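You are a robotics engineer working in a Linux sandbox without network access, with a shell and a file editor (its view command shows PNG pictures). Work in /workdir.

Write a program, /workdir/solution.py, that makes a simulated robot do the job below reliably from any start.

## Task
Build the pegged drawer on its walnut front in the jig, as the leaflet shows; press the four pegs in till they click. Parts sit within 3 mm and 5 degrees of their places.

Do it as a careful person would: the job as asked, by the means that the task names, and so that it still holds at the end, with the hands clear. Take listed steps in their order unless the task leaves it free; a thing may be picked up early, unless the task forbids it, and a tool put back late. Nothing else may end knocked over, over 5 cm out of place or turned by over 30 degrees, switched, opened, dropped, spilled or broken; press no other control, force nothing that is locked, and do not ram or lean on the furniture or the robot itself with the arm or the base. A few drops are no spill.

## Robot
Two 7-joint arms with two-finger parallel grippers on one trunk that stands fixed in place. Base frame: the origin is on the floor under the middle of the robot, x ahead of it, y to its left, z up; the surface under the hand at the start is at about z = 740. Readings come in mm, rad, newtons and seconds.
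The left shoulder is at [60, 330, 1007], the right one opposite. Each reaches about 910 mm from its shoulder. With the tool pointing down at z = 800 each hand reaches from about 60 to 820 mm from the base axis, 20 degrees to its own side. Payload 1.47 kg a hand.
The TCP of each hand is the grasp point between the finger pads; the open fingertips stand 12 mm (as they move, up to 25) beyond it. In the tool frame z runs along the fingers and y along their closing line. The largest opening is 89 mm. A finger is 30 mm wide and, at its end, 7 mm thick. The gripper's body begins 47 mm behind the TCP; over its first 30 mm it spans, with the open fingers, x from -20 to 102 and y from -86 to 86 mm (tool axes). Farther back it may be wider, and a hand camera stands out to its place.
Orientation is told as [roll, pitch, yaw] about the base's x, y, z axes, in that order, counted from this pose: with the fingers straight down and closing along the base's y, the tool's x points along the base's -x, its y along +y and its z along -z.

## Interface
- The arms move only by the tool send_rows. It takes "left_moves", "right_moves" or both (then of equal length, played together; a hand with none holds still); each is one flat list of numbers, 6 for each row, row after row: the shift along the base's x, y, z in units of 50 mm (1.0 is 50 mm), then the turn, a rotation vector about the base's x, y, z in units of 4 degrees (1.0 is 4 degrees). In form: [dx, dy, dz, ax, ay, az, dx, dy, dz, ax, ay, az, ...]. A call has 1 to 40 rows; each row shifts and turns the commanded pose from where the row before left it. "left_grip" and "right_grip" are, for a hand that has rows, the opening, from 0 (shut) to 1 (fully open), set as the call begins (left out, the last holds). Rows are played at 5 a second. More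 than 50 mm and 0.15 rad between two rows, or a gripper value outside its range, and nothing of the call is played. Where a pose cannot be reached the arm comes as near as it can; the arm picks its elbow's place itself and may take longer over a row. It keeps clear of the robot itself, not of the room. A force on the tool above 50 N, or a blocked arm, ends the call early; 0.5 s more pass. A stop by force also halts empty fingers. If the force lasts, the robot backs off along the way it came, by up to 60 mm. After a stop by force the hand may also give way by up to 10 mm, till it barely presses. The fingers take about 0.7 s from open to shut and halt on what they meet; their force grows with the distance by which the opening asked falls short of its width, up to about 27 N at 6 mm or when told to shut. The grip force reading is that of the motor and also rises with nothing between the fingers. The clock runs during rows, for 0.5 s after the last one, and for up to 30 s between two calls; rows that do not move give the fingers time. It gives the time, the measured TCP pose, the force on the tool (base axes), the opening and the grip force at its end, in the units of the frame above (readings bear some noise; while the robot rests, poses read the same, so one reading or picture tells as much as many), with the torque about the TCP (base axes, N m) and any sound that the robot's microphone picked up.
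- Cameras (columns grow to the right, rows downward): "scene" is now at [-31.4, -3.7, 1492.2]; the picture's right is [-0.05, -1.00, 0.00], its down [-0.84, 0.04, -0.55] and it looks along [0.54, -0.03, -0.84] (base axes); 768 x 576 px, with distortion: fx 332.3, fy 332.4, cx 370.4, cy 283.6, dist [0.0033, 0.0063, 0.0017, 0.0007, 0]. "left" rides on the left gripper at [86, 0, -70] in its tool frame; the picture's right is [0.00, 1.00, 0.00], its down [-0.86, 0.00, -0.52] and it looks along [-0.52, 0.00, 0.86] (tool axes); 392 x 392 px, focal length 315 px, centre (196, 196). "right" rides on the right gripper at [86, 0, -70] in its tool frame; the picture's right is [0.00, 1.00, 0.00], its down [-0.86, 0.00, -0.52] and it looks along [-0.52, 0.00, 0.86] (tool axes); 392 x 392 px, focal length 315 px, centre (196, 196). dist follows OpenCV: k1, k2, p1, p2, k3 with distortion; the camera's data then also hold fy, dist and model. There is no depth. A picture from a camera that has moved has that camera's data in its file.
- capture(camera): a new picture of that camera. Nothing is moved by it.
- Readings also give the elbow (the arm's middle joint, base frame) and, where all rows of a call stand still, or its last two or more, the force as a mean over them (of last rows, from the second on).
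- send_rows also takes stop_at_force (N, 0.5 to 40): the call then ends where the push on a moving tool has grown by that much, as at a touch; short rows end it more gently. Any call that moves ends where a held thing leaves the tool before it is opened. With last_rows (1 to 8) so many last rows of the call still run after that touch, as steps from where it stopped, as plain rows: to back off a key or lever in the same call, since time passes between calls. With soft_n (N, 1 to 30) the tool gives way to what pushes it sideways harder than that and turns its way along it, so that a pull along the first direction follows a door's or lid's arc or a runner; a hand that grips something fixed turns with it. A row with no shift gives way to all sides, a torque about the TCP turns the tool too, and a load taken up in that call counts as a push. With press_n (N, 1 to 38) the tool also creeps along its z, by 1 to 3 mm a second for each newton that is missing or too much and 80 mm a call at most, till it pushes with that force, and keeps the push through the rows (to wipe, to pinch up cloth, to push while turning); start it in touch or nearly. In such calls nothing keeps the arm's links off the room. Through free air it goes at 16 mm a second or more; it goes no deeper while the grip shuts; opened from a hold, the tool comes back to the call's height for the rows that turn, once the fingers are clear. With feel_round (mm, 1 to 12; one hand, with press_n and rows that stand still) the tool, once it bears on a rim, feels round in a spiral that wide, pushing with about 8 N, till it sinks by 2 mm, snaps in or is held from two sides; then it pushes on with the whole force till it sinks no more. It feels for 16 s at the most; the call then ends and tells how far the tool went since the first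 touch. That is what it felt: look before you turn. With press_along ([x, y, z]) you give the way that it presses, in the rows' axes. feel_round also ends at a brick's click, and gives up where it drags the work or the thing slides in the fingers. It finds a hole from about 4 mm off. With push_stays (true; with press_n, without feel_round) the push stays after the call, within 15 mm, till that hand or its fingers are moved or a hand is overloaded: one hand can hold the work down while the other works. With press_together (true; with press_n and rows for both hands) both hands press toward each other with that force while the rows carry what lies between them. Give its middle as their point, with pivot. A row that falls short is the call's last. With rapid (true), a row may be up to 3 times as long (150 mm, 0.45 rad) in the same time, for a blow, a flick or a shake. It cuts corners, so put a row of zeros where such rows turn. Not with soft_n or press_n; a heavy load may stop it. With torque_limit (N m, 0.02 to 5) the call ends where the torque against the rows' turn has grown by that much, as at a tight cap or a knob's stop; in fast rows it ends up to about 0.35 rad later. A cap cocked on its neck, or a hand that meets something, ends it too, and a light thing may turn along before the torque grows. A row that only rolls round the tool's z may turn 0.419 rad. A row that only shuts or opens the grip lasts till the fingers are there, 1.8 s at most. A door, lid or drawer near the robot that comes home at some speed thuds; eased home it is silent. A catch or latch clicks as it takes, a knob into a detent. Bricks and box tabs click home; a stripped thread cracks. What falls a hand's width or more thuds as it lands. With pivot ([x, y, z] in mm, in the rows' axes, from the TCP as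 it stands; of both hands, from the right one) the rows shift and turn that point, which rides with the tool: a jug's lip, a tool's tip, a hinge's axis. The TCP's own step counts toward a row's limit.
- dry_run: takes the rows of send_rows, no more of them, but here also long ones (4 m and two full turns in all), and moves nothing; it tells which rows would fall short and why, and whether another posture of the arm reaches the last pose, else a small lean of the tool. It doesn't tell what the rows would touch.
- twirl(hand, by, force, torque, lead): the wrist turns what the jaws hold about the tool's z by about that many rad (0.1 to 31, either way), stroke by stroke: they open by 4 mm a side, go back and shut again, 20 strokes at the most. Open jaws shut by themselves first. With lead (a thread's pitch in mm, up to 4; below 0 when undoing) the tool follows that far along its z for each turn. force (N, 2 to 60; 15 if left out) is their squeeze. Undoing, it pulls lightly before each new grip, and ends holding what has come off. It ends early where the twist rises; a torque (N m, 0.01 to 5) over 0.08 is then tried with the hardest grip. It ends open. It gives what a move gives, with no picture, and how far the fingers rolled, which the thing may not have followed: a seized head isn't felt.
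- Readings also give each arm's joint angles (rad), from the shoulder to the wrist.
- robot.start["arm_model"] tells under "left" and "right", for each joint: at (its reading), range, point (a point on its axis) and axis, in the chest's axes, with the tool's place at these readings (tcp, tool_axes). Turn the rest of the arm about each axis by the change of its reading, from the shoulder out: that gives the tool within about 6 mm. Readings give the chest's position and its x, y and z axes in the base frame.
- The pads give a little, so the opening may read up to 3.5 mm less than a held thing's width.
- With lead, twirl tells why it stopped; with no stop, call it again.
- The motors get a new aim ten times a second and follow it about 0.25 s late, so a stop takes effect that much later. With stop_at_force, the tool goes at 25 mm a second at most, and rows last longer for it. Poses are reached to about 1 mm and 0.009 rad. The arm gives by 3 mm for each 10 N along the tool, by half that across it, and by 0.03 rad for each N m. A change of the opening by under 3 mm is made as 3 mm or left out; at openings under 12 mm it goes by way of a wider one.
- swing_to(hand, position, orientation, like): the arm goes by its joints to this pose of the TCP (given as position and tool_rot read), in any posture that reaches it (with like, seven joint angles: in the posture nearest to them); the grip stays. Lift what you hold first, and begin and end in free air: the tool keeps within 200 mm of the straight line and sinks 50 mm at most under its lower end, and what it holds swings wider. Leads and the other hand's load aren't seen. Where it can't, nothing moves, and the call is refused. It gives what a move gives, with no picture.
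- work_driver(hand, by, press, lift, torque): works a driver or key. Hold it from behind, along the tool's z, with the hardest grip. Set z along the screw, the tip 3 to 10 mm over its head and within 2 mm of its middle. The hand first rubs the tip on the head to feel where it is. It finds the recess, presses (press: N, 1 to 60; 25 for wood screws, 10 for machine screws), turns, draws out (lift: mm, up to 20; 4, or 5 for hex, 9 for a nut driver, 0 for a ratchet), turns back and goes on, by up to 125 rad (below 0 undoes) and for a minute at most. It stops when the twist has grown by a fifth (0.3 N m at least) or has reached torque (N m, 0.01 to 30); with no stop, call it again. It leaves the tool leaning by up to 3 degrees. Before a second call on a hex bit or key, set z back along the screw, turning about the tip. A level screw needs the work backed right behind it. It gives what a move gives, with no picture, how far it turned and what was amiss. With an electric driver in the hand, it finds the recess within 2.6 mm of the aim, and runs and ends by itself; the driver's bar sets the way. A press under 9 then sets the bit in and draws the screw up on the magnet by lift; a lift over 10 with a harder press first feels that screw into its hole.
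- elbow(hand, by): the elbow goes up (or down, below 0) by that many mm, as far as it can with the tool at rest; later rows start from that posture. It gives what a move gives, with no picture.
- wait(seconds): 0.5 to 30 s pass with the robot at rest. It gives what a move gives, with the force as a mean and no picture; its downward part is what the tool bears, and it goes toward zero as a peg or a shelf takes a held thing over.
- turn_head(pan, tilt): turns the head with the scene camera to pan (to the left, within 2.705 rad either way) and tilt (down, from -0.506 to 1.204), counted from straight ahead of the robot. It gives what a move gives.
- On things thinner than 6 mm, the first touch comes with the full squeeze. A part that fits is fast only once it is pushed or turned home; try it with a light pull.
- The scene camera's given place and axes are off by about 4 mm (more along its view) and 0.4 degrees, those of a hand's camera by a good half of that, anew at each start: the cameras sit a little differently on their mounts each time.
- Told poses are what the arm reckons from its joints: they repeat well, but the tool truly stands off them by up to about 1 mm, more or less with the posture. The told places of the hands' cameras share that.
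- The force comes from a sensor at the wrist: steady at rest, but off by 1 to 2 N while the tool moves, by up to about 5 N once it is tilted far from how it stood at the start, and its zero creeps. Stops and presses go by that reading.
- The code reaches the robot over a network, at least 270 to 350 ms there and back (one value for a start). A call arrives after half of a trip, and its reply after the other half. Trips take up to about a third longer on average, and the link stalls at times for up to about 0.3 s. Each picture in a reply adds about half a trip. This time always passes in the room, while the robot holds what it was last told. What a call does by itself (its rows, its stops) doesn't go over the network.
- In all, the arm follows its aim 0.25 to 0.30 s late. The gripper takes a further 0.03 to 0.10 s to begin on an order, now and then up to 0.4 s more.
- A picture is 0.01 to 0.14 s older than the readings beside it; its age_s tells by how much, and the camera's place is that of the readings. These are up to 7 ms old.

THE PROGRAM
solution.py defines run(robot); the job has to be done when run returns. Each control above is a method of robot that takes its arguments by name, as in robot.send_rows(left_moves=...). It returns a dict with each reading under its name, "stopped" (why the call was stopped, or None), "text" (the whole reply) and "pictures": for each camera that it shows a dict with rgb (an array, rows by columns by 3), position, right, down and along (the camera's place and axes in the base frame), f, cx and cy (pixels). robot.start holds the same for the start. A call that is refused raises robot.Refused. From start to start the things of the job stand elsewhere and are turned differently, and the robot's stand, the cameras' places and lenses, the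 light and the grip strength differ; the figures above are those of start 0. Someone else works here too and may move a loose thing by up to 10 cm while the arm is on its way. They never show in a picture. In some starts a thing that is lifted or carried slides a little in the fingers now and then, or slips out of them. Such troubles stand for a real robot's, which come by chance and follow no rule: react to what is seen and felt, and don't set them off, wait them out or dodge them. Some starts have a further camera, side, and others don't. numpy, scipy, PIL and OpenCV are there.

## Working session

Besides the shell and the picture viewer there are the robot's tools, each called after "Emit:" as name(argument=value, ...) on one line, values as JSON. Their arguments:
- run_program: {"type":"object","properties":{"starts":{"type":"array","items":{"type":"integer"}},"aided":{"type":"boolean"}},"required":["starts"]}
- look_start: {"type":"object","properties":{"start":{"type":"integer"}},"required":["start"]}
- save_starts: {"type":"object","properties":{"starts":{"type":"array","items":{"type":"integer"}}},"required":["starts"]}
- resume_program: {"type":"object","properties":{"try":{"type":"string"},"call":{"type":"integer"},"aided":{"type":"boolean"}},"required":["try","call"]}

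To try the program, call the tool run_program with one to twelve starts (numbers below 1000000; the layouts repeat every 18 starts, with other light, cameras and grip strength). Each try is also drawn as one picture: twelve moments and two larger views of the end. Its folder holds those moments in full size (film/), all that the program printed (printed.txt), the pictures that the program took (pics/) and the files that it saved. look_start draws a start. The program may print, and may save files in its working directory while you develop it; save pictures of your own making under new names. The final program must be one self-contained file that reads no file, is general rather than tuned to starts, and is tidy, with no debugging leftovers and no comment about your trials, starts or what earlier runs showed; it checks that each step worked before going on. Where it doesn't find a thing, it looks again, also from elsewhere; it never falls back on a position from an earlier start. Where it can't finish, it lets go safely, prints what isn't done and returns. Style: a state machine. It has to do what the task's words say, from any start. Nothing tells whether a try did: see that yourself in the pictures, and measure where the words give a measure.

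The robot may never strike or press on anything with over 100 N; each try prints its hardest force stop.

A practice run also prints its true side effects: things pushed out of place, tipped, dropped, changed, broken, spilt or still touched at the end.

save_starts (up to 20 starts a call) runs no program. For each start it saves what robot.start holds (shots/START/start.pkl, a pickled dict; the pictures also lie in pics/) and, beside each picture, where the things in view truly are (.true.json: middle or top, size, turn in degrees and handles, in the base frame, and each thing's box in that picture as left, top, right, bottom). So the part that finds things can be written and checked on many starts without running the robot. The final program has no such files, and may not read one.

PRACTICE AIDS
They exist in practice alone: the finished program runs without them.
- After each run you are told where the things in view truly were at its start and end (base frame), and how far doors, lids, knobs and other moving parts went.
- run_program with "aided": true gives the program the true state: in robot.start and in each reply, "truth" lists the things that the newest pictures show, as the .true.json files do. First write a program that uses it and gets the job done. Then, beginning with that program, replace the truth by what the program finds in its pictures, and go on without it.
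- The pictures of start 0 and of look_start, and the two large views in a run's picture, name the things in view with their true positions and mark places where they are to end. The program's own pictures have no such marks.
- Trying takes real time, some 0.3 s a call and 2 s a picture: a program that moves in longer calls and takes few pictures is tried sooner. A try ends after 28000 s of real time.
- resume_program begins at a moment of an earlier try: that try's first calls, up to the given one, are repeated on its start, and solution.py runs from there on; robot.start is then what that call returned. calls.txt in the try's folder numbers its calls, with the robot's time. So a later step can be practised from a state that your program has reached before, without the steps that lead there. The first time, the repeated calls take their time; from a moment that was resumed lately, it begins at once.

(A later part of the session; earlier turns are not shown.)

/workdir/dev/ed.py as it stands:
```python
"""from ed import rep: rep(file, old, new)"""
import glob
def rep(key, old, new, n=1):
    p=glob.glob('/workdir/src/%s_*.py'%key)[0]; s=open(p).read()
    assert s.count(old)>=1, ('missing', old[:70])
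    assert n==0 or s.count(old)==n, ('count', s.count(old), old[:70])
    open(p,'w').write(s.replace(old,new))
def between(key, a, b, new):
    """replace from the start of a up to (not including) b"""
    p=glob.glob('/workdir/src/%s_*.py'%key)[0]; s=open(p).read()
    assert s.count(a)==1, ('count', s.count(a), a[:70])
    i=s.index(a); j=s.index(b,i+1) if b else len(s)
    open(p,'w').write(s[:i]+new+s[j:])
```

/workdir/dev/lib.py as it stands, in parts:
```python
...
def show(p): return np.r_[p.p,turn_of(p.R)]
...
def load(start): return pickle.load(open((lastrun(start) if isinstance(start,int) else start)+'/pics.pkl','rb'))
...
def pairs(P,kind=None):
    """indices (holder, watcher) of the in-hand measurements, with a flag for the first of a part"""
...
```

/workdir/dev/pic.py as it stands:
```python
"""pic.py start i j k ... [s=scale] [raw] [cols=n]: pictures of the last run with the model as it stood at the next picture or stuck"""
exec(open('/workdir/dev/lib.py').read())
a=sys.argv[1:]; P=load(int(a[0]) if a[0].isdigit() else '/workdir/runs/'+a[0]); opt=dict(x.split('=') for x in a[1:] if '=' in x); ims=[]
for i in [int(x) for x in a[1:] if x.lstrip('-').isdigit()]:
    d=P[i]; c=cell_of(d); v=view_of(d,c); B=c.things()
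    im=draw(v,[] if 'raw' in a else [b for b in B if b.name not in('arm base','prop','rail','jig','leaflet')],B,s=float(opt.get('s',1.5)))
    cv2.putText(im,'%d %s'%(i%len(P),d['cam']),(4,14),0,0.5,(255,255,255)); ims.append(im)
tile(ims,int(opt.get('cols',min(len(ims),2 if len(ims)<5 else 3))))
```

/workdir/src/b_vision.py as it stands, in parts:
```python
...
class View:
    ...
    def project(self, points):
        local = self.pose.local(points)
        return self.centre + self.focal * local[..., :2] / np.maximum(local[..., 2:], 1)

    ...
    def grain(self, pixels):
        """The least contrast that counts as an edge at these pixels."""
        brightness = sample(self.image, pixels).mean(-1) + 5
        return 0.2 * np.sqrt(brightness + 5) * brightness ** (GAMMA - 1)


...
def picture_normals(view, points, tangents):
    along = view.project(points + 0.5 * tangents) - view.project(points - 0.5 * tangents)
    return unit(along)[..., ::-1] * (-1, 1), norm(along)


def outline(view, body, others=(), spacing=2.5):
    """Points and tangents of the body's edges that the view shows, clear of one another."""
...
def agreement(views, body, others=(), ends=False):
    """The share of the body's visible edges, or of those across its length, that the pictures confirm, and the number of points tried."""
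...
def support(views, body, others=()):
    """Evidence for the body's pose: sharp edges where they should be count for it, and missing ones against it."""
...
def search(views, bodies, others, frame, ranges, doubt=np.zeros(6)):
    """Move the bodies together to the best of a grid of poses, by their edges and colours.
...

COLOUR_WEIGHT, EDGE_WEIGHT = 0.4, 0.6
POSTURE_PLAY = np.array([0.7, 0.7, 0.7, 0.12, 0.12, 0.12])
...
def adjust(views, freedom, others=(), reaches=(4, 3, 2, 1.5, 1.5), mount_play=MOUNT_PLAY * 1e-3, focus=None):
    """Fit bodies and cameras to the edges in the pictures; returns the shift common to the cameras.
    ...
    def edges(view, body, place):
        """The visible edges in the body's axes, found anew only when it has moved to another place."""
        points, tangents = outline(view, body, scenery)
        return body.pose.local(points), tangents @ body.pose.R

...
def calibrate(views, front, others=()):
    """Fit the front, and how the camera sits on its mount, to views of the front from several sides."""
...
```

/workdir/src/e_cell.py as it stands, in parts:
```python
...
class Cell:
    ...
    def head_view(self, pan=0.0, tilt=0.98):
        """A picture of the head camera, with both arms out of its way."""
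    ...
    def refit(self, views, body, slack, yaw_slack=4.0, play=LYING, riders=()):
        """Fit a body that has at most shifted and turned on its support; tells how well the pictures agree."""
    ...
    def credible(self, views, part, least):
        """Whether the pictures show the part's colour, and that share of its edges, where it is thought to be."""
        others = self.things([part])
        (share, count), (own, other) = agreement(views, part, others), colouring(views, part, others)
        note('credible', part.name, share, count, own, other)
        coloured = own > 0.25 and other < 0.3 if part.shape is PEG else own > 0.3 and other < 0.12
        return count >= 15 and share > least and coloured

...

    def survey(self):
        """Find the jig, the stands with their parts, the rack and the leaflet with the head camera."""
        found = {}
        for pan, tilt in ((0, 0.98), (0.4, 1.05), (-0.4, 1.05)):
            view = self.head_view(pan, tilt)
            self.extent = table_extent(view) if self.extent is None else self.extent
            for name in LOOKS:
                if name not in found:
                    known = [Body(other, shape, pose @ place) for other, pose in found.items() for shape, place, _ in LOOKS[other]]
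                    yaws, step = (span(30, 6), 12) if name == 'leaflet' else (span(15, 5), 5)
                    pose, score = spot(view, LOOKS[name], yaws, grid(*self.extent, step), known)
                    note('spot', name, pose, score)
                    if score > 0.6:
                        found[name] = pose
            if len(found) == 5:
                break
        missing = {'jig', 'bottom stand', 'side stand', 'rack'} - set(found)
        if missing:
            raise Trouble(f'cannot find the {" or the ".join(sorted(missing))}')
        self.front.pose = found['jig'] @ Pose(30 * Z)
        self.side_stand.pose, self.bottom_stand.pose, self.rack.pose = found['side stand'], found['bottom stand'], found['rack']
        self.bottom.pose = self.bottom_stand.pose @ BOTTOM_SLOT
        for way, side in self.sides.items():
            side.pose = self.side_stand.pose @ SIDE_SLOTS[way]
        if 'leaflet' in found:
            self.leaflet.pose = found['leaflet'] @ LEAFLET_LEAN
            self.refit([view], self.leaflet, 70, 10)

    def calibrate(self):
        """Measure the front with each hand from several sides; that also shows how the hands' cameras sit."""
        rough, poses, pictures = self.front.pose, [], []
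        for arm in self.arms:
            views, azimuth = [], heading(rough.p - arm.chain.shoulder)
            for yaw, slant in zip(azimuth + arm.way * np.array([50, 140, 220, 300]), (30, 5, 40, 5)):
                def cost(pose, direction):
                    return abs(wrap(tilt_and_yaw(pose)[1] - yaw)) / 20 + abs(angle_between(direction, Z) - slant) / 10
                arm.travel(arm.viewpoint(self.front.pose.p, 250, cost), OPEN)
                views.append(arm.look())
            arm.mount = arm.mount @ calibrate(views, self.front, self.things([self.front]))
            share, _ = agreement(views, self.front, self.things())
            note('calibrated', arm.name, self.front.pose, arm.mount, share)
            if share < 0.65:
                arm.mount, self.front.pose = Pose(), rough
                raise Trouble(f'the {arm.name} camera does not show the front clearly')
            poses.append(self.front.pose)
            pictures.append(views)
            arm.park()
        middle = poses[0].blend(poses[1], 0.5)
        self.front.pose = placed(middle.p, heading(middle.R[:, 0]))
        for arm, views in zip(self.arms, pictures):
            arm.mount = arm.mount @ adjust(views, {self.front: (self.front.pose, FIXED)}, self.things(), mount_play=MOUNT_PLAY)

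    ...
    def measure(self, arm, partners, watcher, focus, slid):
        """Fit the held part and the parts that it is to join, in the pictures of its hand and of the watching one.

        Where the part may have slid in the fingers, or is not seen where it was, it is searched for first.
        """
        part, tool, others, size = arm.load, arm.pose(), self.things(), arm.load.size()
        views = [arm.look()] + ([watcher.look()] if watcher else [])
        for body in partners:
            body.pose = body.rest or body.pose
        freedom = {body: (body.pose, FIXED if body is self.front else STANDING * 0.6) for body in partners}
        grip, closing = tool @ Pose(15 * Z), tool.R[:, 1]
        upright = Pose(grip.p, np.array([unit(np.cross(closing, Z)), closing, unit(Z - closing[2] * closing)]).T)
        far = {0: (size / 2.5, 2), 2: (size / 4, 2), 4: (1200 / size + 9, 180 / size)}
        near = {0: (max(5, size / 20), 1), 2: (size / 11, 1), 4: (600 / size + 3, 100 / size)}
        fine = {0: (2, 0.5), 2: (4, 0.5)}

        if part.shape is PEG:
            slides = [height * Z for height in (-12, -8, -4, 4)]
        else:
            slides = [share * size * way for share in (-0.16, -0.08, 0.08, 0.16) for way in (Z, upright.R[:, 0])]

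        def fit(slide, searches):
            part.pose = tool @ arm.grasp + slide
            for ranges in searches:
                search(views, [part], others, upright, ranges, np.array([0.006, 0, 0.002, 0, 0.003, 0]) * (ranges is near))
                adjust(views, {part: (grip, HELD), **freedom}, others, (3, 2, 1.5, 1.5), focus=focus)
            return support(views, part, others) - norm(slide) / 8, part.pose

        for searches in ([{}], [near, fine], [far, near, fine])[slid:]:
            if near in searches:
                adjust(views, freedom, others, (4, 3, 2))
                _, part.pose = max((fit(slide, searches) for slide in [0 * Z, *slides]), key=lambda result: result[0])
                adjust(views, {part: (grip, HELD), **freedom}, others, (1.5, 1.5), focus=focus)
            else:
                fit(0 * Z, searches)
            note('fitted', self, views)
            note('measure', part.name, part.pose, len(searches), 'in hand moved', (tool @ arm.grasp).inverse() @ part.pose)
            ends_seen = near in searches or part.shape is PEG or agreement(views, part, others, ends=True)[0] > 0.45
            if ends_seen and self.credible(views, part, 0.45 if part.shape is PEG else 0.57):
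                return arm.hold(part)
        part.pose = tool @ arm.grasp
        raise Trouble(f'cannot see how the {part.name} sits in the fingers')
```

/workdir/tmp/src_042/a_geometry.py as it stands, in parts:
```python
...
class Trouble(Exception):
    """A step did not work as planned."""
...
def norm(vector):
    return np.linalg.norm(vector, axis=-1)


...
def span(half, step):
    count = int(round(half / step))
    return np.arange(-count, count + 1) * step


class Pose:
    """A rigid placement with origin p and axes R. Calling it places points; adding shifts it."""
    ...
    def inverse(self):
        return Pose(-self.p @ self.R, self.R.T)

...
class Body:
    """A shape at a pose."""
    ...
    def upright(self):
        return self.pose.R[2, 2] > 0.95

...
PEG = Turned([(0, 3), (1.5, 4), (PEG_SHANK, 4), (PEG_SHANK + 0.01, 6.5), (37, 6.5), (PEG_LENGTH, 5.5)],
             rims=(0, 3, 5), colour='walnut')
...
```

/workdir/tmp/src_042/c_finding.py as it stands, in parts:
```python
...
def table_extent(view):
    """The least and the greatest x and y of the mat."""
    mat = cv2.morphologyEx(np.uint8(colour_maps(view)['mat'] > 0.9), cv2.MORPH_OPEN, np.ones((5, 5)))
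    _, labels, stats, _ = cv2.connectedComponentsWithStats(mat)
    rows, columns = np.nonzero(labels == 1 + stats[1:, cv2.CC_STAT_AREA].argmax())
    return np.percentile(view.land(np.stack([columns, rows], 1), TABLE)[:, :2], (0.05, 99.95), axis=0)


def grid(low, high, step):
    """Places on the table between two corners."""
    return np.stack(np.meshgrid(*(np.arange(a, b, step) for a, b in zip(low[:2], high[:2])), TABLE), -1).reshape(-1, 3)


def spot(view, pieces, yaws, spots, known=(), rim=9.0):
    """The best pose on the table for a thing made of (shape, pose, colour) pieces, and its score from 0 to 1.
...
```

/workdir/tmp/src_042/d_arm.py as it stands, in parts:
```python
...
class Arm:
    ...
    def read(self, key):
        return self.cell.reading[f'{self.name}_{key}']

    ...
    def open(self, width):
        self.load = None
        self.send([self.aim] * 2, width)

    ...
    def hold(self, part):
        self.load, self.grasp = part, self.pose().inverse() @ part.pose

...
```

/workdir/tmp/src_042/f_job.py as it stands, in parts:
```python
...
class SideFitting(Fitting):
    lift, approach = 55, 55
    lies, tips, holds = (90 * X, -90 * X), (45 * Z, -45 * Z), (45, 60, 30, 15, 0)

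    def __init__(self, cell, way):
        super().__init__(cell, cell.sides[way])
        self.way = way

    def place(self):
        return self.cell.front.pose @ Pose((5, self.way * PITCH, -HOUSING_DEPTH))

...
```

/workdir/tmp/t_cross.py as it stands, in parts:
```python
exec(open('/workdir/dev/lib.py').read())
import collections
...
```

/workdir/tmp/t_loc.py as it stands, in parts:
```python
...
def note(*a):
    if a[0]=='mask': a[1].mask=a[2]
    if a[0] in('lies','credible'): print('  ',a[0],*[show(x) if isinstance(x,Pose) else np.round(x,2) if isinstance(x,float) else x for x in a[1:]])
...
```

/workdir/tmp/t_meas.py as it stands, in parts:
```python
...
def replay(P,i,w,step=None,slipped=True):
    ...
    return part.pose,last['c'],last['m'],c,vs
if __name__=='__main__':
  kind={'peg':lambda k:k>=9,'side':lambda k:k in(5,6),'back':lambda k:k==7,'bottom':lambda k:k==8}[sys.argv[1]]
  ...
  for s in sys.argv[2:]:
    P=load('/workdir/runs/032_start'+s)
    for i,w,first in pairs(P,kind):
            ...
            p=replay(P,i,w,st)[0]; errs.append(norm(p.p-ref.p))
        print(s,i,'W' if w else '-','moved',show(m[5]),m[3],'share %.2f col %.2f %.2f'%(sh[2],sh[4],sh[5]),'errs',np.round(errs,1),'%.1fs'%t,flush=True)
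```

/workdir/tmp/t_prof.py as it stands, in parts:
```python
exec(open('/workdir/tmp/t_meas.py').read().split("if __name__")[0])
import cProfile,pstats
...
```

```bash
cd /workdir && cat > tmp/t_sl.py <<'E'
src=open('/workdir/tmp/t_meas.py').read().split("if __name__")[0]; exec(src)
rng=np.random.default_rng(1)
if sys.argv[1]=='cases':
    for run,i,w,slid in (('042_start128',35,36,True),('042_start128',51,52,False),('042_start130',26,27,True),('042_start130',28,29,True)):
        P=load('/workdir/runs/'+run); t=time.time(); p,sh,m,c,vs=replay(P,i,w,None,slid)
        print(run,i,show(m[5]),m[3],sh[2:],'%.0fs'%(time.time()-t),flush=True)
else:
  for run in sys.argv[1:]:
    P=load(run)
    for i,w,first in pairs(P,lambda k:k<9):
        if not first: continue
        t=time.time(); ref,sh,m,_,_=replay(P,i,w); t=time.time()-t; errs=[]
        for st in ((rng.choice((-1,1))*rng.uniform(15,35),0,rng.normal(0,1)),(rng.normal(0,2),rng.uniform(15,30),rng.normal(0,1))):
            p=replay(P,i,w,np.array(st))[0]; errs.append(norm(p.p-ref.p))
        print(run[-3:],i,m[1],'W' if w else '-','moved',show(m[5]),m[3],'share %.2f'%(sh[2]),'errs',np.round(errs,1),'%.1fs'%t,flush=True)
E
(OMP_NUM_THREADS=1 timeout 560 python3 tmp/t_sl.py cases > tmp/o1.txt 2>&1;  OMP_NUM_THREADS=1 timeout 400 python3 tmp/t_sl.py runs/042_start13[1345] >> tmp/o1.txt 2>&1 ) &  OMP_NUM_THREADS=1 timeout 550 python3 tmp/t_sl.py runs/042_start12[45679] > tmp/o2.txt 2>&1; wait; cat tmp/o1.txt tmp/o2.txt
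```

```text
Still running in the background as job /tmp/bash_jobs.1000/068c486321ad (pid 15119).
```

```bash
cd /workdir && sleep 20; cat tmp/o1.txt tmp/o2.txt
```

```text
042_start128 35 [ 0.39 27.41  0.6   0.19 -0.    0.16] 2 (np.float64(0.9521739130434783), 690, np.float64(0.9841269841269841), np.float64(0.007936507936507936)) 31s
042_start128 51 [-0.76 25.33  0.06  0.08  0.07  0.03] 2 (np.float64(0.9329359165424739), 671, np.float64(0.9879518072289156), np.float64(0.008032128514056224)) 30s
TROUBLE
042_start130 26 [-37.3    0.31   5.76   0.71  15.59   1.36] 3 (np.float64(0.48538961038961037), 616, np.float64(0.8908045977011494), np.float64(0.10919540229885058)) 103s
TROUBLE
042_start130 28 [-35.73   2.83 -15.4    1.53  13.52   1.51] 3 (np.float64(0.4566929133858268), 635, np.float64(0.8913043478260869), np.float64(0.10326086956521739)) 103s
131 16 right side W moved [ 0.59  0.94  0.18 -0.    0.03  0.12] 2 share 0.91 errs [0.2 0. ] 14.1s
131 26 left side W moved [-0.27  0.19  1.13 -0.24  0.74  0.35] 2 share 0.86 errs [0.2 0. ] 13.0s
131 35 back W moved [ 1.06 -2.79  0.1   0.04  0.11 -0.21] 2 share 0.97 errs [0.1 0.1] 27.8s
131 89 bottom W moved [ 1.69 -1.29 -0.05 -0.24 -0.32 -0.17] 2 share 0.88 errs [3.3 5.3] 30.9s
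133 16 right side W moved [-0.54  0.79  0.37 -0.11  0.41  0.05] 2 share 0.91 errs [0.1 0. ] 13.9s
133 26 left side W moved [ 0.45  0.76  1.45 -0.18  0.22  0.21] 2 share 0.85 errs [0.1 0.2] 11.2s
124 16 right side W moved [-0.89  0.31 -2.01 -0.19 -0.1   0.04] 2 share 0.86 errs [0.2 0.2] 14.5s
124 26 left side W moved [-2.42 -0.66  1.05 -0.39  1.09  0.31] 2 share 0.85 errs [2.5 0. ] 13.4s
124 35 back W moved [ 0.53 -0.93  0.68 -0.42 -0.29 -0.09] 2 share 0.95 errs [0.  0.1] 27.5s
124 89 bottom W moved [ 1.2   0.96 -3.51 -0.25 -0.33 -0.17] 2 share 0.90 errs [0.2 0.3] 32.1s
125 16 right side W moved [ 0.16 -0.01 -2.77 -0.29 -0.13  0.09] 2 share 0.85 errs [0.2 0. ] 14.1s
125 26 left side W moved [-0.13 -0.45 -5.09 -0.53  0.66  0.38] 2 share 0.67 errs [0.1 0.3] 12.9s
125 35 back W moved [ 0.74 -1.1   1.02 -0.18 -0.23 -0.21] 2 share 0.93 errs [13.2  0. ] 27.9s
125 101 bottom W moved [ 1.35  2.58  0.84 -0.14 -0.24 -0.13] 2 share 0.90 errs [0.1 0.3] 32.9s
126 16 right side W moved [-0.96  0.42  0.49  0.11  0.36  0.08] 2 share 0.92 errs [0.2 0. ] 13.4s
```

```bash
cd /workdir && python3 - <<'E'
import sys; sys.path.insert(0,'/workdir/dev')
from ed import *
between('e','''        fine = {0: (2, 0.5), 2: (4, 0.5)}''','''        part.pose = tool @ arm.grasp
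        raise''','''        fine = {0: (2, 0.5), 2: (4, 0.5)}
        if part.shape is PEG:
            slides = [height * Z for height in (-12, -8, -4, 4)]
            stages = [([{}], [], 0), ([near, fine], slides, 0), ([far, near, fine], slides, 0)]
        else:
            slides = [share * size * way for share in (-0.16, -0.08, 0.08, 0.16) for way in (Z, upright.R[:, 0])]
            stages = [([{}], [], 0.45), ([near, fine], [], 0.6), ([near, fine], slides, 0.45), ([far, near, fine], [], 0)]

        def fit(slide, searches):
            part.pose = tool @ arm.grasp + slide
            for ranges in searches:
                search(views, [part], others, upright, ranges, np.array([0.006, 0, 0.002, 0, 0.003, 0]) * (ranges is near))
                adjust(views, {part: (grip, HELD), **freedom}, others, (3, 2, 1.5, 1.5), focus=focus)
            return support(views, part, others) - norm(slide) / 8, part.pose

        for searches, slides, ends_share in stages[slid:]:
            if near in searches:
                adjust(views, freedom, others, (4, 3, 2))
            _, part.pose = max((fit(slide, searches) for slide in [0 * Z, *slides]), key=lambda result: result[0])
            if slides:
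                adjust(views, {part: (grip, HELD), **freedom}, others, (1.5, 1.5), focus=focus)
            note('fitted', self, views)
            note('measure', part.name, part.pose, len(searches) + 10 * bool(slides), 'in hand moved', (tool @ arm.grasp).inverse() @ part.pose)
            if agreement(views, part, others, ends=True)[0] >= ends_share and self.credible(views, part, 0.45 if part.shape is PEG else 0.57):
                return arm.hold(part)
''')
rep('e','''        Where the part may have slid in the fingers, or is not seen where it was, it is searched for first.''',
'''        Where the part may have slid in the fingers, or is not seen where it was, it is searched for, ever more widely.
        A slide along its length shows only at its ends, so each stage asks for a share of these.''')
rep('f','''    lift, approach = 55, 55
    lies''','''    lift, approach, hover = 75, 55, 50
    lies''')
E
grep -n "hover" src/f_job.py
(OMP_NUM_THREADS=1 timeout 500 python3 tmp/t_sl.py runs/042_start13[1345] > tmp/o1.txt 2>&1 ) &  OMP_NUM_THREADS=1 timeout 500 python3 tmp/t_sl.py runs/042_start12[45679] > tmp/o2.txt 2>&1; wait; cat tmp/o1.txt tmp/o2.txt
```

```text
31:    hover = 30                  # how far over its place the part is first held
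296:        arm.travel(arm.carrying(pose() + (self.hover + 15 * bool(self.setbacks)) * Z))
300:            arm.line(arm.carrying(pose() + 0.6 * self.hover * Z), 8)
363:    lift, approach, hover = 75, 55, 50
374:        return [self.place(), self.place() + (HOUSING_DEPTH + self.hover) * Z]
420:        return [self.place(), self.place() + (5 + self.hover) * Z]
473:    lift, approach, hover = 40, 30, 20
495:        return [self.rim() - 11 * Z, self.rim() + self.hover * Z]
578:        return [self.rim(), self.rim() + (self.hover + 5) * Z, self.place() + 35 * Z]
131 16 right side W moved [0.6  0.95 0.17 0.   0.03 0.12] 2 share 0.91 errs [0.2 0. ] 2.3s
131 26 left side W moved [-0.27  0.18  1.14 -0.24  0.74  0.33] 2 share 0.86 errs [0.1 0. ] 1.3s
131 35 back W moved [ 1.   -2.77  0.18  0.05  0.11 -0.21] 2 share 0.97 errs [0.2 1.3] 3.5s
131 89 bottom W moved [0.35 1.33 2.18 0.11 0.11 0.13] 2 share 0.73 errs [0.4 1.1] 4.3s
133 16 right side W moved [-0.53  0.79  0.37 -0.11  0.41  0.05] 2 share 0.91 errs [0.1 0. ] 1.8s
133 26 left side W moved [ 0.46  0.77  1.37 -0.19  0.32  0.18] 2 share 0.88 errs [0.2 0.3] 1.6s
133 35 back W moved [ 0.4  -1.76  1.14  0.21 -0.34 -0.37] 2 share 0.95 errs [13.5  0.1] 3.3s
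133 90 bottom W moved [-0.25 -0.45  0.5  -0.03 -0.09 -0.17] 2 share 0.95 errs [0.2 0.1] 3.7s
134 16 right side W moved [-0.45  0.33  1.52  0.02  0.38 -0.03] 2 share 0.89 errs [0.3 0.1] 1.5s
134 26 left side W moved [-0.16 -0.04  0.76 -0.24  0.57  0.14] 2 share 0.87 errs [0.1 0. ] 1.4s
134 35 back W moved [ 0.23 -3.83  0.76  0.01 -0.5   0.07] 2 share 0.94 errs [0.1 0.1] 3.6s
134 94 bottom W moved [ 0.11  0.7   0.02 -0.02  0.02 -0.31] 2 share 0.94 errs [0.1 0.1] 3.2s
135 16 right side W moved [-0.55  0.5   0.92  0.17 -0.09  0.12] 2 share 0.93 errs [0.1 0. ] 1.5s
135 26 left side W moved [-1.13  0.64  1.42  0.09  0.49  0.33] 2 share 0.90 errs [0.2 0.1] 1.6s
135 35 back W moved [ 0.25  1.08  0.95  0.08  0.08 -0.08] 2 share 0.98 errs [0.  0.6] 3.4s
124 16 right side W moved [-0.86  0.43 -2.22 -0.17  0.03  0.02] 2 share 0.88 errs [0.2 0.2] 2.4s
124 26 left side W moved [-2.42 -0.66  1.06 -0.39  1.09  0.31] 2 share 0.85 errs [0.4 0. ] 1.4s
124 35 back W moved [ 0.42 -1.03  0.73 -0.41 -0.28 -0.08] 2 share 0.95 errs [0.2 0. ] 3.8s
124 89 bottom W moved [ 1.25  1.17 -3.21 -0.2  -0.31 -0.15] 2 share 0.90 errs [ 0.3 14.6] 4.1s
125 16 right side W moved [ 0.15 -0.02 -2.76 -0.28 -0.14  0.15] 2 share 0.85 errs [0.2 0.1] 1.8s
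125 26 left side W moved [ 0.06 -0.29 -5.14 -0.45  0.44  0.39] 2 share 0.87 errs [0.2 0.1] 1.4s
125 35 back W moved [ 0.66 -1.17  1.06 -0.17 -0.22 -0.2 ] 2 share 0.94 errs [0.2 0. ] 3.4s
125 101 bottom W moved [-0.19  5.47  2.84  0.08 -0.06  0.24] 2 share 0.63 errs [4.1 0.2] 3.8s
126 16 right side W moved [-0.95  0.43  0.48  0.12  0.36  0.06] 2 share 0.91 errs [0.2 0.1] 1.5s
126 26 left side W moved [-0.5   0.08  1.05 -0.02  0.46  0.08] 2 share 0.87 errs [2.3 0.1] 1.6s
126 35 back W moved [ 0.06 -2.94 -4.45  0.12 -0.12 -0.06] 2 share 0.95 errs [15.7  0.4] 3.6s
126 90 bottom W moved [-0.01 -1.   -4.42  0.34 -0.21 -0.02] 2 share 0.93 errs [0.5 0.1] 3.9s
127 16 right side W moved [-0.03  0.14  0.83  0.02  0.29 -0.03] 2 share 0.86 errs [0.8 0.2] 1.4s
127 26 left side W moved [-2.08 -0.4  -1.63 -0.33  0.18  0.41] 2 share 0.86 errs [3. 3.] 1.9s
```

```bash
cd /workdir && python3 - <<'E'
import sys; sys.path.insert(0,'/workdir/dev')
from ed import *
between('e','''        far = {0: (size / 2.5, 2)''','''        part.pose = tool @ arm.grasp
        raise''','''        far = {0: (size / 2.5, 2), 2: (size / 4, 2), 4: (1200 / size + 9, 180 / size)}
        wide = {0: (size / 3.5, 1), 2: (size / 5, 1)}
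        near = {0: (max(5, size / 20), 1), 2: (size / 11, 1), 4: (600 / size + 3, 100 / size)}
        fine = {0: (2, 0.5), 2: (4, 0.5)}
        if part.shape is PEG:
            drops = (0, 4, 8, 12, -4)
            stages = [[(0, [{}])], [(drop, [near, fine]) for drop in drops], [(drop, [far, near, fine]) for drop in drops]]
        else:
            stages = [[(0, [{}])], [(0, [near, fine]), (0, [near, wide, fine]), (0, [wide, near, fine])], [(0, [far, wide, near, fine])]]

        def fit(drop, searches):
            part.pose = tool @ arm.grasp - drop * Z
            for ranges in searches:
                search(views, [part], others, upright, ranges, np.array([0.006, 0, 0.002, 0, 0.003, 0]) * (ranges is near))
                adjust(views, {part: (grip, HELD), **freedom}, others, (3, 2, 1.5, 1.5), focus=focus)
            return support(views, part, others) - abs(drop) / 8, part.pose

        for stage in stages[slid:]:
            searched = stage is not stages[0]
            if searched:
                adjust(views, freedom, others, (4, 3, 2))
            _, part.pose = max((fit(*start) for start in stage), key=lambda result: result[0])
            if searched:
                adjust(views, {part: (grip, HELD), **freedom}, others, (1.5, 1.5), focus=focus)
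            note('fitted', self, views)
            note('measure', part.name, part.pose, 1 + stages.index(stage), 'in hand moved', (tool @ arm.grasp).inverse() @ part.pose)
            ends_seen = searched or part.shape is PEG or agreement(views, part, others, ends=True)[0] > 0.45
            if ends_seen and self.credible(views, part, 0.45 if part.shape is PEG else 0.57):
                return arm.hold(part)
''')
rep('e','''        Where the part may have slid in the fingers, or is not seen where it was, it is searched for, ever more widely.
        A slide along its length shows only at its ends, so each stage asks for a share of these.''',
'''        Where the part may have slid in the fingers, or is not seen where it was, it is searched for first.
        A slide along its length shows only at its ends.''')
E
(OMP_NUM_THREADS=1 timeout 540 python3 tmp/t_sl.py runs/042_start13[1345] > tmp/o1.txt 2>&1 ) &  OMP_NUM_THREADS=1 timeout 540 python3 tmp/t_sl.py runs/042_start12[45679] > tmp/o2.txt 2>&1; wait; cat tmp/o1.txt tmp/o2.txt
```

```text
131 16 right side W moved [0.61 0.95 0.17 0.   0.03 0.12] 2 share 0.91 errs [0.3 0. ] 5.8s
131 26 left side W moved [-0.27  0.18  1.14 -0.24  0.74  0.35] 2 share 0.86 errs [0.3 0. ] 5.2s
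131 35 back W moved [ 1.07 -2.78  0.12  0.04  0.1  -0.21] 2 share 0.97 errs [0.2 0.1] 11.6s
131 89 bottom W moved [ 1.4  -0.39  0.68 -0.12 -0.15 -0.07] 2 share 0.90 errs [6.3 0.6] 13.1s
133 16 right side W moved [-0.53  0.79  0.38 -0.11  0.41  0.06] 2 share 0.92 errs [0.1 0.1] 6.2s
133 26 left side W moved [ 0.46  0.78  1.36 -0.19  0.32  0.19] 2 share 0.88 errs [0.1 0.7] 5.4s
133 35 back W moved [ 0.46 -1.71  1.1   0.21 -0.38 -0.38] 2 share 0.94 errs [19.3  0.1] 11.6s
133 90 bottom W moved [-0.19 -0.61  0.27 -0.06 -0.12 -0.18] 2 share 0.96 errs [19.2  0.3] 14.6s
134 16 right side W moved [-0.45  0.33  1.51  0.02  0.38 -0.03] 2 share 0.89 errs [0.3 0.1] 5.6s
134 26 left side W moved [-0.16 -0.04  0.76 -0.24  0.58  0.14] 2 share 0.87 errs [0.3 0. ] 5.6s
134 35 back W moved [ 0.33 -3.94  0.68  0.   -0.54  0.06] 2 share 0.94 errs [0.1 0.1] 13.1s
134 94 bottom W moved [ 0.15  0.65 -0.09 -0.03  0.01 -0.32] 2 share 0.94 errs [0.1 0.1] 11.7s
135 16 right side W moved [-0.54  0.5   0.93  0.17 -0.09  0.13] 2 share 0.93 errs [0.1 0. ] 5.0s
135 26 left side W moved [-1.14  0.66  1.34  0.08  0.58  0.31] 2 share 0.93 errs [0.1 0.1] 5.6s
135 35 back W moved [ 0.26  1.1   0.94  0.07  0.1  -0.09] 2 share 0.98 errs [30.7  1.1] 12.9s
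135 94 bottom W moved [ 0.82 -0.95  1.25 -0.93 -0.04 -0.28] 2 share 0.79 errs [4.6 0.2] 11.7s
124 16 right side W moved [-0.85  0.43 -2.2  -0.18  0.03  0.01] 2 share 0.89 errs [0.2 0.1] 6.2s
124 26 left side W moved [-2.42 -0.66  1.05 -0.39  1.09  0.31] 2 share 0.85 errs [2.5 0. ] 5.3s
124 35 back W moved [ 0.51 -0.98  0.68 -0.41 -0.3  -0.08] 2 share 0.95 errs [22.5  0.1] 12.4s
124 89 bottom W moved [ 1.23  0.96 -3.49 -0.27 -0.36 -0.17] 2 share 0.90 errs [14.8 15.4] 14.2s
125 16 right side W moved [ 0.2   0.06 -2.91 -0.29 -0.05  0.07] 2 share 0.88 errs [0.2 0.1] 5.8s
125 26 left side W moved [ 0.07 -0.27 -5.17 -0.45  0.43  0.37] 2 share 0.87 errs [0.1 0.3] 5.5s
125 35 back W moved [ 0.76 -1.11  1.03 -0.17 -0.24 -0.21] 2 share 0.94 errs [25.2  0.1] 11.5s
TROUBLE
125 101 bottom W moved [ 1.43  2.53  0.82 -0.17 -0.28 -0.14] 2 share 0.91 errs [26.8  0.2] 15.1s
126 16 right side W moved [-0.95  0.43  0.48  0.12  0.36  0.06] 2 share 0.91 errs [0.2 0.1] 5.2s
126 26 left side W moved [-0.47  0.06  1.09 -0.03  0.46  0.09] 2 share 0.87 errs [0.6 0. ] 5.5s
126 35 back W moved [ 0.08 -2.93 -4.5   0.13 -0.13 -0.07] 2 share 0.95 errs [15.7  0.4] 12.4s
126 90 bottom W moved [-0.23 -1.18 -4.61  0.34 -0.2  -0.04] 2 share 0.94 errs [36.9  0.1] 14.7s
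127 16 right side W moved [-0.04  0.16  0.85  0.01  0.28  0.01] 2 share 0.85 errs [2.6 0.1] 5.6s
127 26 left side W moved [-1.12  0.37  1.27 -0.24  0.33  0.13] 2 share 0.90 errs [0.3 0.6] 6.5s
127 35 back W moved [ 0.47  0.62 -0.09 -0.18  0.16 -0.26] 2 share 0.94 errs [0.1 0.1] 11.8s
TROUBLE
127 89 bottom W moved [ 1.12 -2.77  1.11 -0.31  0.02 -0.18] 2 share 0.88 errs [33.3  0.1] 14.3s
129 16 right side W moved [-1.1   0.15  0.76  0.02  0.36 -0.07] 2 share 0.94 errs [0.3 0. ] 5.3s
```

```bash
cd /workdir && python3 - <<'E'
import sys; sys.path.insert(0,'/workdir/dev')
from ed import *
rep('b','''COLOUR_WEIGHT, EDGE_WEIGHT''','''def likely_slides(views, body, others, way, reach):
    """The shifts along a way at which the body's edges that run across this way would fit well."""
    lengths = span(reach, 0.5)
    score = np.zeros(len(lengths))
    for view in views:
        points, tangents = outline(view, body, others)
        across = abs(tangents @ way) < 0.9
        pixels = view.project(points[across] + lengths[:, None, None] * way)
        contrast = view.contrast(pixels, picture_normals(view, points[across], tangents[across])[0], 1.2) / view.grain(pixels)
        score += (contrast / (contrast + 4)).sum(1)
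    peaks = (score == maximum_filter1d(score, 21)) & (score > np.median(score) + 0.6 * (score.max() - np.median(score)))
    return [lengths[k] * way for k in np.argsort(-score * peaks)[:3] if peaks[k] and abs(lengths[k]) > 3]


COLOUR_WEIGHT, EDGE_WEIGHT''')
between('e','''        far = {0: (size / 2.5, 2)''','''        part.pose = tool @ arm.grasp
        raise''','''        far = {0: (size / 2.5, 2), 2: (size / 4, 2), 4: (1200 / size + 9, 180 / size)}
        near = {0: (max(5, size / 20), 1), 2: (size / 11, 1), 4: (600 / size + 3, 100 / size)}
        fine = {0: (2, 0.5), 2: (4, 0.5)}

        def fit(slide, searches):
            part.pose = tool @ arm.grasp + slide
            for ranges in searches:
                search(views, [part], others, upright, ranges, np.array([0.006, 0, 0.002, 0, 0.003, 0]) * (ranges is near))
                adjust(views, {part: (grip, HELD), **freedom}, others, (3, 2, 1.5, 1.5), focus=focus)
            return support(views, part, others) - norm(slide) / 8, part.pose

        for searches in ([{}], [near, fine], [far, near, fine])[slid:]:
            part.pose, slides = tool @ arm.grasp, []
            if near in searches:
                adjust(views, freedom, others, (4, 3, 2))
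                slides = [-drop * Z for drop in (4, 8, 12, -4)] if part.shape is PEG else [
                    slide for way in upright.R.T[::2] for slide in likely_slides(views, part, others, way, size / 3.5)]
            _, part.pose = max((fit(slide, searches) for slide in [0 * Z, *slides]), key=lambda result: result[0])
            if slides:
                adjust(views, {part: (grip, HELD), **freedom}, others, (1.5, 1.5), focus=focus)
            note('fitted', self, views)
            note('measure', part.name, part.pose, len(searches) + 10 * len(slides), 'in hand moved', (tool @ arm.grasp).inverse() @ part.pose)
            ends_seen = near in searches or part.shape is PEG or agreement(views, part, others, ends=True)[0] > 0.45
            if ends_seen and self.credible(views, part, 0.45 if part.shape is PEG else 0.57):
                return arm.hold(part)
''')
E
head -30 src/a_geometry.py | grep -n import
```

```text
7:import enum
8:import functools
9:import itertools
11:import cv2
12:import numpy as np
13:from scipy.optimize import least_squares
14:from scipy.spatial import cKDTree
15:from scipy.spatial.transform import Rotation
```

```bash
cd /workdir && sed -i 's/^from scipy.optimize import least_squares/from scipy.ndimage import maximum_filter1d\nfrom scipy.optimize import least_squares/' src/a_geometry.py
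(OMP_NUM_THREADS=1 timeout 540 python3 tmp/t_sl.py runs/042_start13[1345] > tmp/o1.txt 2>&1 ) &  OMP_NUM_THREADS=1 timeout 540 python3 tmp/t_sl.py runs/042_start12[45679] > tmp/o2.txt 2>&1; wait; cat tmp/o1.txt tmp/o2.txt | sed 's/moved \[.*\] \([0-9]* share\)/\1/'
```

```text
131 16 right side W 2 share 0.91 errs [0.2 0. ] 1.6s
131 26 left side W 2 share 0.86 errs [0.2 0. ] 1.3s
131 35 back W 2 share 0.97 errs [0.1 0.1] 3.6s
131 89 bottom W 22 share 0.73 errs [6.4 4.8] 12.7s
133 16 right side W 2 share 0.91 errs [0.1 0. ] 1.8s
133 26 left side W 2 share 0.88 errs [0.1 8.4] 1.7s
133 35 back W 22 share 0.95 errs [0.3 0. ] 9.7s
133 90 bottom W 2 share 0.95 errs [0.3 0.1] 4.1s
134 16 right side W 2 share 0.89 errs [0.3 0.1] 1.6s
134 26 left side W 2 share 0.87 errs [0.2 0. ] 1.6s
134 35 back W 12 share 0.93 errs [0.1 0.1] 6.9s
134 94 bottom W 2 share 0.94 errs [0.1 0.1] 3.8s
135 16 right side W 2 share 0.93 errs [0.1 0. ] 1.6s
135 26 left side W 2 share 0.90 errs [0.1 0.1] 1.7s
135 35 back W 2 share 0.98 errs [0.  1.5] 3.9s
135 94 bottom W 2 share 0.80 errs [4.7 0.1] 3.7s
124 16 right side W 12 share 0.88 errs [0.3 0.1] 3.3s
124 26 left side W 2 share 0.85 errs [0.5 0. ] 1.5s
124 35 back W 12 share 0.94 errs [0. 0.] 7.2s
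124 89 bottom W 22 share 0.89 errs [0.1 0.1] 11.3s
125 16 right side W 12 share 0.85 errs [0.1 0.1] 3.9s
125 26 left side W 12 share 0.87 errs [0.1 0.8] 3.0s
125 35 back W 12 share 0.94 errs [0. 0.] 7.2s
TROUBLE
125 101 bottom W 23 share 0.62 errs [6.3 3.2] 104.8s
126 16 right side W 2 share 0.91 errs [0.1 0. ] 1.7s
126 26 left side W 2 share 0.87 errs [0.2 0.1] 1.5s
126 35 back W 32 share 0.95 errs [0.1 0.1] 13.6s
126 90 bottom W 12 share 0.94 errs [0.1 0.1] 7.0s
127 16 right side W 2 share 0.86 errs [0.5 0.1] 1.3s
127 26 left side W 2 share 0.86 errs [3.1 3. ] 1.7s
127 35 back W 2 share 0.94 errs [0.1 0. ] 3.5s
127 89 bottom W 22 share 0.88 errs [0.1 0. ] 10.1s
129 16 right side W 2 share 0.94 errs [0.3 0.1] 1.7s
129 26 left side W 2 share 0.91 errs [0.1 0.1] 1.4s
```

```bash
cd /workdir && python3 dev/pic.py 042_start125 101 102 s=1.8 cols=2; grep -A1 "measure bottom" runs/042_start125/log.txt | cut -c1-140 | head -12
```

```text
measure bottom [ 459.41    5.31 1055.93   -2.02    0.01    0.17] 2 in hand moved [ 1.24  2.8   1.17 -0.13 -0.21 -0.13]
credible bottom 0.90 397 0.98 0.00
--
measure bottom [ 460.17    1.92 1028.46   -2.16   -0.02    0.14] 1 in hand moved [-0.34  0.21  0.04 -0.14 -0.03 -0.03]
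credible bottom 0.89 454 0.98 0.01
--
measure bottom [ 459.49    2.49 1019.65   -2.21   -0.17    0.11] 1 in hand moved [ 0.05 -0.1  -0.81 -0.05 -0.04  0.08]
credible bottom 0.81 414 0.97 0.01
--
measure bottom [ 459.05    0.45 1010.79    0.06   -0.01    0.17] 1 in hand moved [-0.17  0.18 -3.33  0.04 -0.02  0.06]
credible bottom 0.84 404 0.97 0.01
--
```

View /workdir/tmp/m.png

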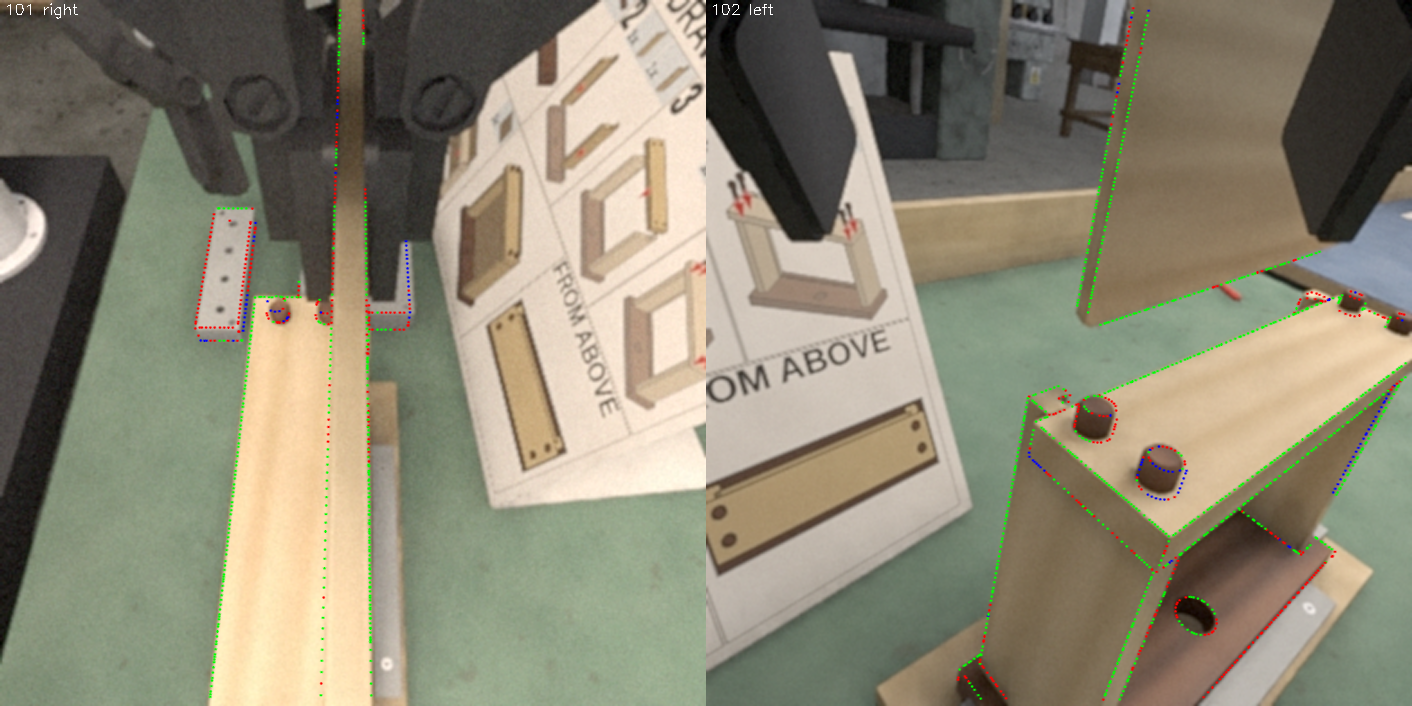

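```bash
cd /workdir && python3 - <<'E'
import sys; sys.path.insert(0,'/workdir/dev')
from ed import *
rep('b','abs(lengths[k]) > 3]','abs(lengths[k]) > reach / 20]')
rep('e','''                slides = [-drop * Z for drop in (4, 8, 12, -4)] if part.shape is PEG else [
                    slide for way in upright.R.T[::2] for slide in likely_slides(views, part, others, way, size / 3.5)]
''','''                slides = [-drop * Z for drop in (4, 8, 12, -4)] if part.shape is PEG else [
                    slide for way, reach in zip(upright.R.T, (size / 3.5, 2.5, size / 3.5))
                    for slide in likely_slides(views, part, others, way, reach)]
''')
E
cat > tmp/t_sl2.py <<'E'
src=open('/workdir/tmp/t_meas.py').read().split("if __name__")[0]; exec(src)
rng=np.random.default_rng(1)
for run in sys.argv[1:]:
    P=load(run)
    for i,w,first in pairs(P,lambda k:k==8):
        if not first: continue
        t=time.time(); ref,sh,m,_,_=replay(P,i,w); t=time.time()-t; errs=[]
        for st in ((rng.choice((-1,1))*rng.uniform(5,35),0,rng.normal(0,1)),(rng.normal(0,2),rng.uniform(5,25),rng.normal(0,1))):
            p=replay(P,i,w,np.array(st))[0]; errs.append(norm(p.p-ref.p))
        print(run[-3:],i,m[1],'W' if w else '-','moved',show(m[5]),m[3],'share %.2f'%(sh[2]),'errs',np.round(errs,1),'%.1fs'%t,flush=True)
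E
(OMP_NUM_THREADS=1 timeout 540 python3 tmp/t_sl2.py runs/042_start13[1345] runs/040_start11[2-5] > tmp/o1.txt 2>&1 ) &  OMP_NUM_THREADS=1 timeout 540 python3 tmp/t_sl2.py runs/042_start12[4-9] runs/040_start11[67] > tmp/o2.txt 2>&1; wait; cat tmp/o1.txt tmp/o2.txt
```

```text
131 89 bottom W moved [ 1.44 -0.54  0.58 -0.14 -0.18 -0.08] 32 share 0.90 errs [6.4 1.1] 16.0s
133 90 bottom W moved [-0.23 -0.54  0.37 -0.04 -0.11 -0.17] 12 share 0.95 errs [0.1 0. ] 7.9s
134 94 bottom W moved [ 0.11  0.7   0.02 -0.02  0.02 -0.31] 2 share 0.94 errs [0.1 0.1] 3.4s
135 94 bottom W moved [ 0.85 -0.99  1.21 -0.93 -0.04 -0.28] 12 share 0.79 errs [4.8 0.2] 8.2s
112 90 bottom W moved [-1.    0.01  0.82 -0.15  0.04  0.1 ] 42 share 0.83 errs [3.2 2.9] 18.1s
113 89 bottom W moved [ 0.72 -3.02  0.7  -0.23 -0.21 -0.22] 22 share 0.76 errs [0.9 0.7] 11.2s
114 90 bottom W moved [-0.32 -0.6  -4.02 -0.63 -0.08 -0.08] 42 share 0.90 errs [0.4 0. ] 16.8s
115 97 bottom W moved [-0.3   0.99 -5.42 -0.5  -0.21 -0.14] 22 share 0.95 errs [21.  0.] 10.0s
124 89 bottom W moved [ 1.44  1.04 -3.41 -0.25 -0.37 -0.16] 32 share 0.89 errs [0.2 0.1] 15.1s
125 101 bottom W moved [ 1.42  2.52  0.81 -0.17 -0.28 -0.14] 42 share 0.91 errs [0.1 0.1] 18.7s
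126 90 bottom W moved [-0.22 -1.15 -4.52  0.34 -0.2  -0.03] 12 share 0.94 errs [0.2 0.1] 7.4s
127 89 bottom W moved [ 1.14 -2.75  1.13 -0.31  0.02 -0.17] 32 share 0.88 errs [0.1 0.1] 14.3s
128 253 bottom W moved [ 1.05 -1.96  1.46 -0.63 -0.33 -0.12] 12 share 0.87 errs [0.1 0.2] 7.0s
129 89 bottom W moved [-0.63 -0.57  1.04 -0.41 -0.11 -0.05] 12 share 0.81 errs [0.2 0.1] 9.1s
116 94 bottom W moved [ 0.54  1.3   0.71 -0.34 -0.15 -0.19] 2 share 0.94 errs [0.3 0.3] 3.1s
117 94 bottom W moved [-0.89 -1.21  1.21 -0.3   0.16  0.09] 22 share 0.90 errs [0.  0.1] 10.3s
```

```bash
cd /workdir && python3 - <<'E'
import sys; sys.path.insert(0,'/workdir/dev')
from ed import *
between('e','''    def survey(self):''','''    def calibrate(self):''','''    def spot_leaflet(self, view, known):
        """Like spot, for the leaflet. The floor can have its colour, so a likely place must also show its edges."""
        spots = grid(self.extent[0] + (0, 100), self.extent[1] - 100, 12)
        for _ in range(8):
            pose, score = spot(view, LOOKS['leaflet'], span(30, 6), spots, known)
            if not pose:
                break
            leaflet = Body('leaflet', LEAFLET, pose @ LEAFLET_LEAN)
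            if self.refit([view], leaflet, 70, 10, others=known) > 0.45:
                return leaflet.pose @ LEAFLET_LEAN.inverse(), 1.0
            spots = spots[norm(spots - pose.p) > 80]
        return None, 0.0

    def survey(self):
        """Find the jig, the stands with their parts, the rack and the leaflet with the head camera."""
        found = {}
        for pan, tilt in ((0, 0.98), (0.4, 1.05), (-0.4, 1.05), (0, 0.75)):
            view = self.head_view(pan, tilt)
            self.extent = table_extent(view) if self.extent is None else self.extent
            for name in LOOKS:
                if name not in found:
                    known = [Body(other, shape, pose @ place) for other, pose in found.items() for shape, place, _ in LOOKS[other]]
                    pose, score = (self.spot_leaflet(view, known) if name == 'leaflet' else
                                   spot(view, LOOKS[name], span(15, 5), grid(*self.extent, 5), known))
                    note('spot', name, pose, score)
                    if score > 0.6:
                        found[name] = pose
            if len(found) == len(LOOKS):
                break
        else:
            raise Trouble(f'cannot find the {" or the ".join(name for name in LOOKS if name not in found)}')
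        self.front.pose, self.leaflet.pose = found['jig'] @ Pose(30 * Z), found['leaflet'] @ LEAFLET_LEAN
        self.side_stand.pose, self.bottom_stand.pose, self.rack.pose = found['side stand'], found['bottom stand'], found['rack']
        self.bottom.pose = self.bottom_stand.pose @ BOTTOM_SLOT
        for way, side in self.sides.items():
            side.pose = self.side_stand.pose @ SIDE_SLOTS[way]

''')
E
grep -n "refit(" src/*.py; grep -h "refit leaflet" runs/0[34]*/log.txt | awk '{print $(NF-1)}' | sort -n | head -20 | tr '\n' ' '
```

```text
src/e_cell.py:94:    def refit(self, views, body, slack, yaw_slack=4.0, play=LYING, riders=()):
src/e_cell.py:118:        self.refit(views, part, slack, 140 * slack / part.size(), play)
src/e_cell.py:120:        return self.refit(views, part, 1, 140 / part.size(), play)
src/e_cell.py:132:            share = self.refit([view], stand, 18, play=LYING * (1, 1, 0.1, 0.1, 0.1, 1), riders=[part for part, _ in riders])
src/e_cell.py:241:            if self.refit([view], leaflet, 70, 10, others=known) > 0.45:
src/e_cell.py:309:            self.refit([view], self.leaflet, 20, 3)
src/f_job.py:219:            cell.refit([view], part, 3, 1, self.wobble)
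0.26 0.30 0.57 0.58 0.58 0.60 0.60 0.64 0.64 0.65 0.65 0.66 0.67 0.68 0.69 0.69 0.69 0.70 0.70 0.73 
```

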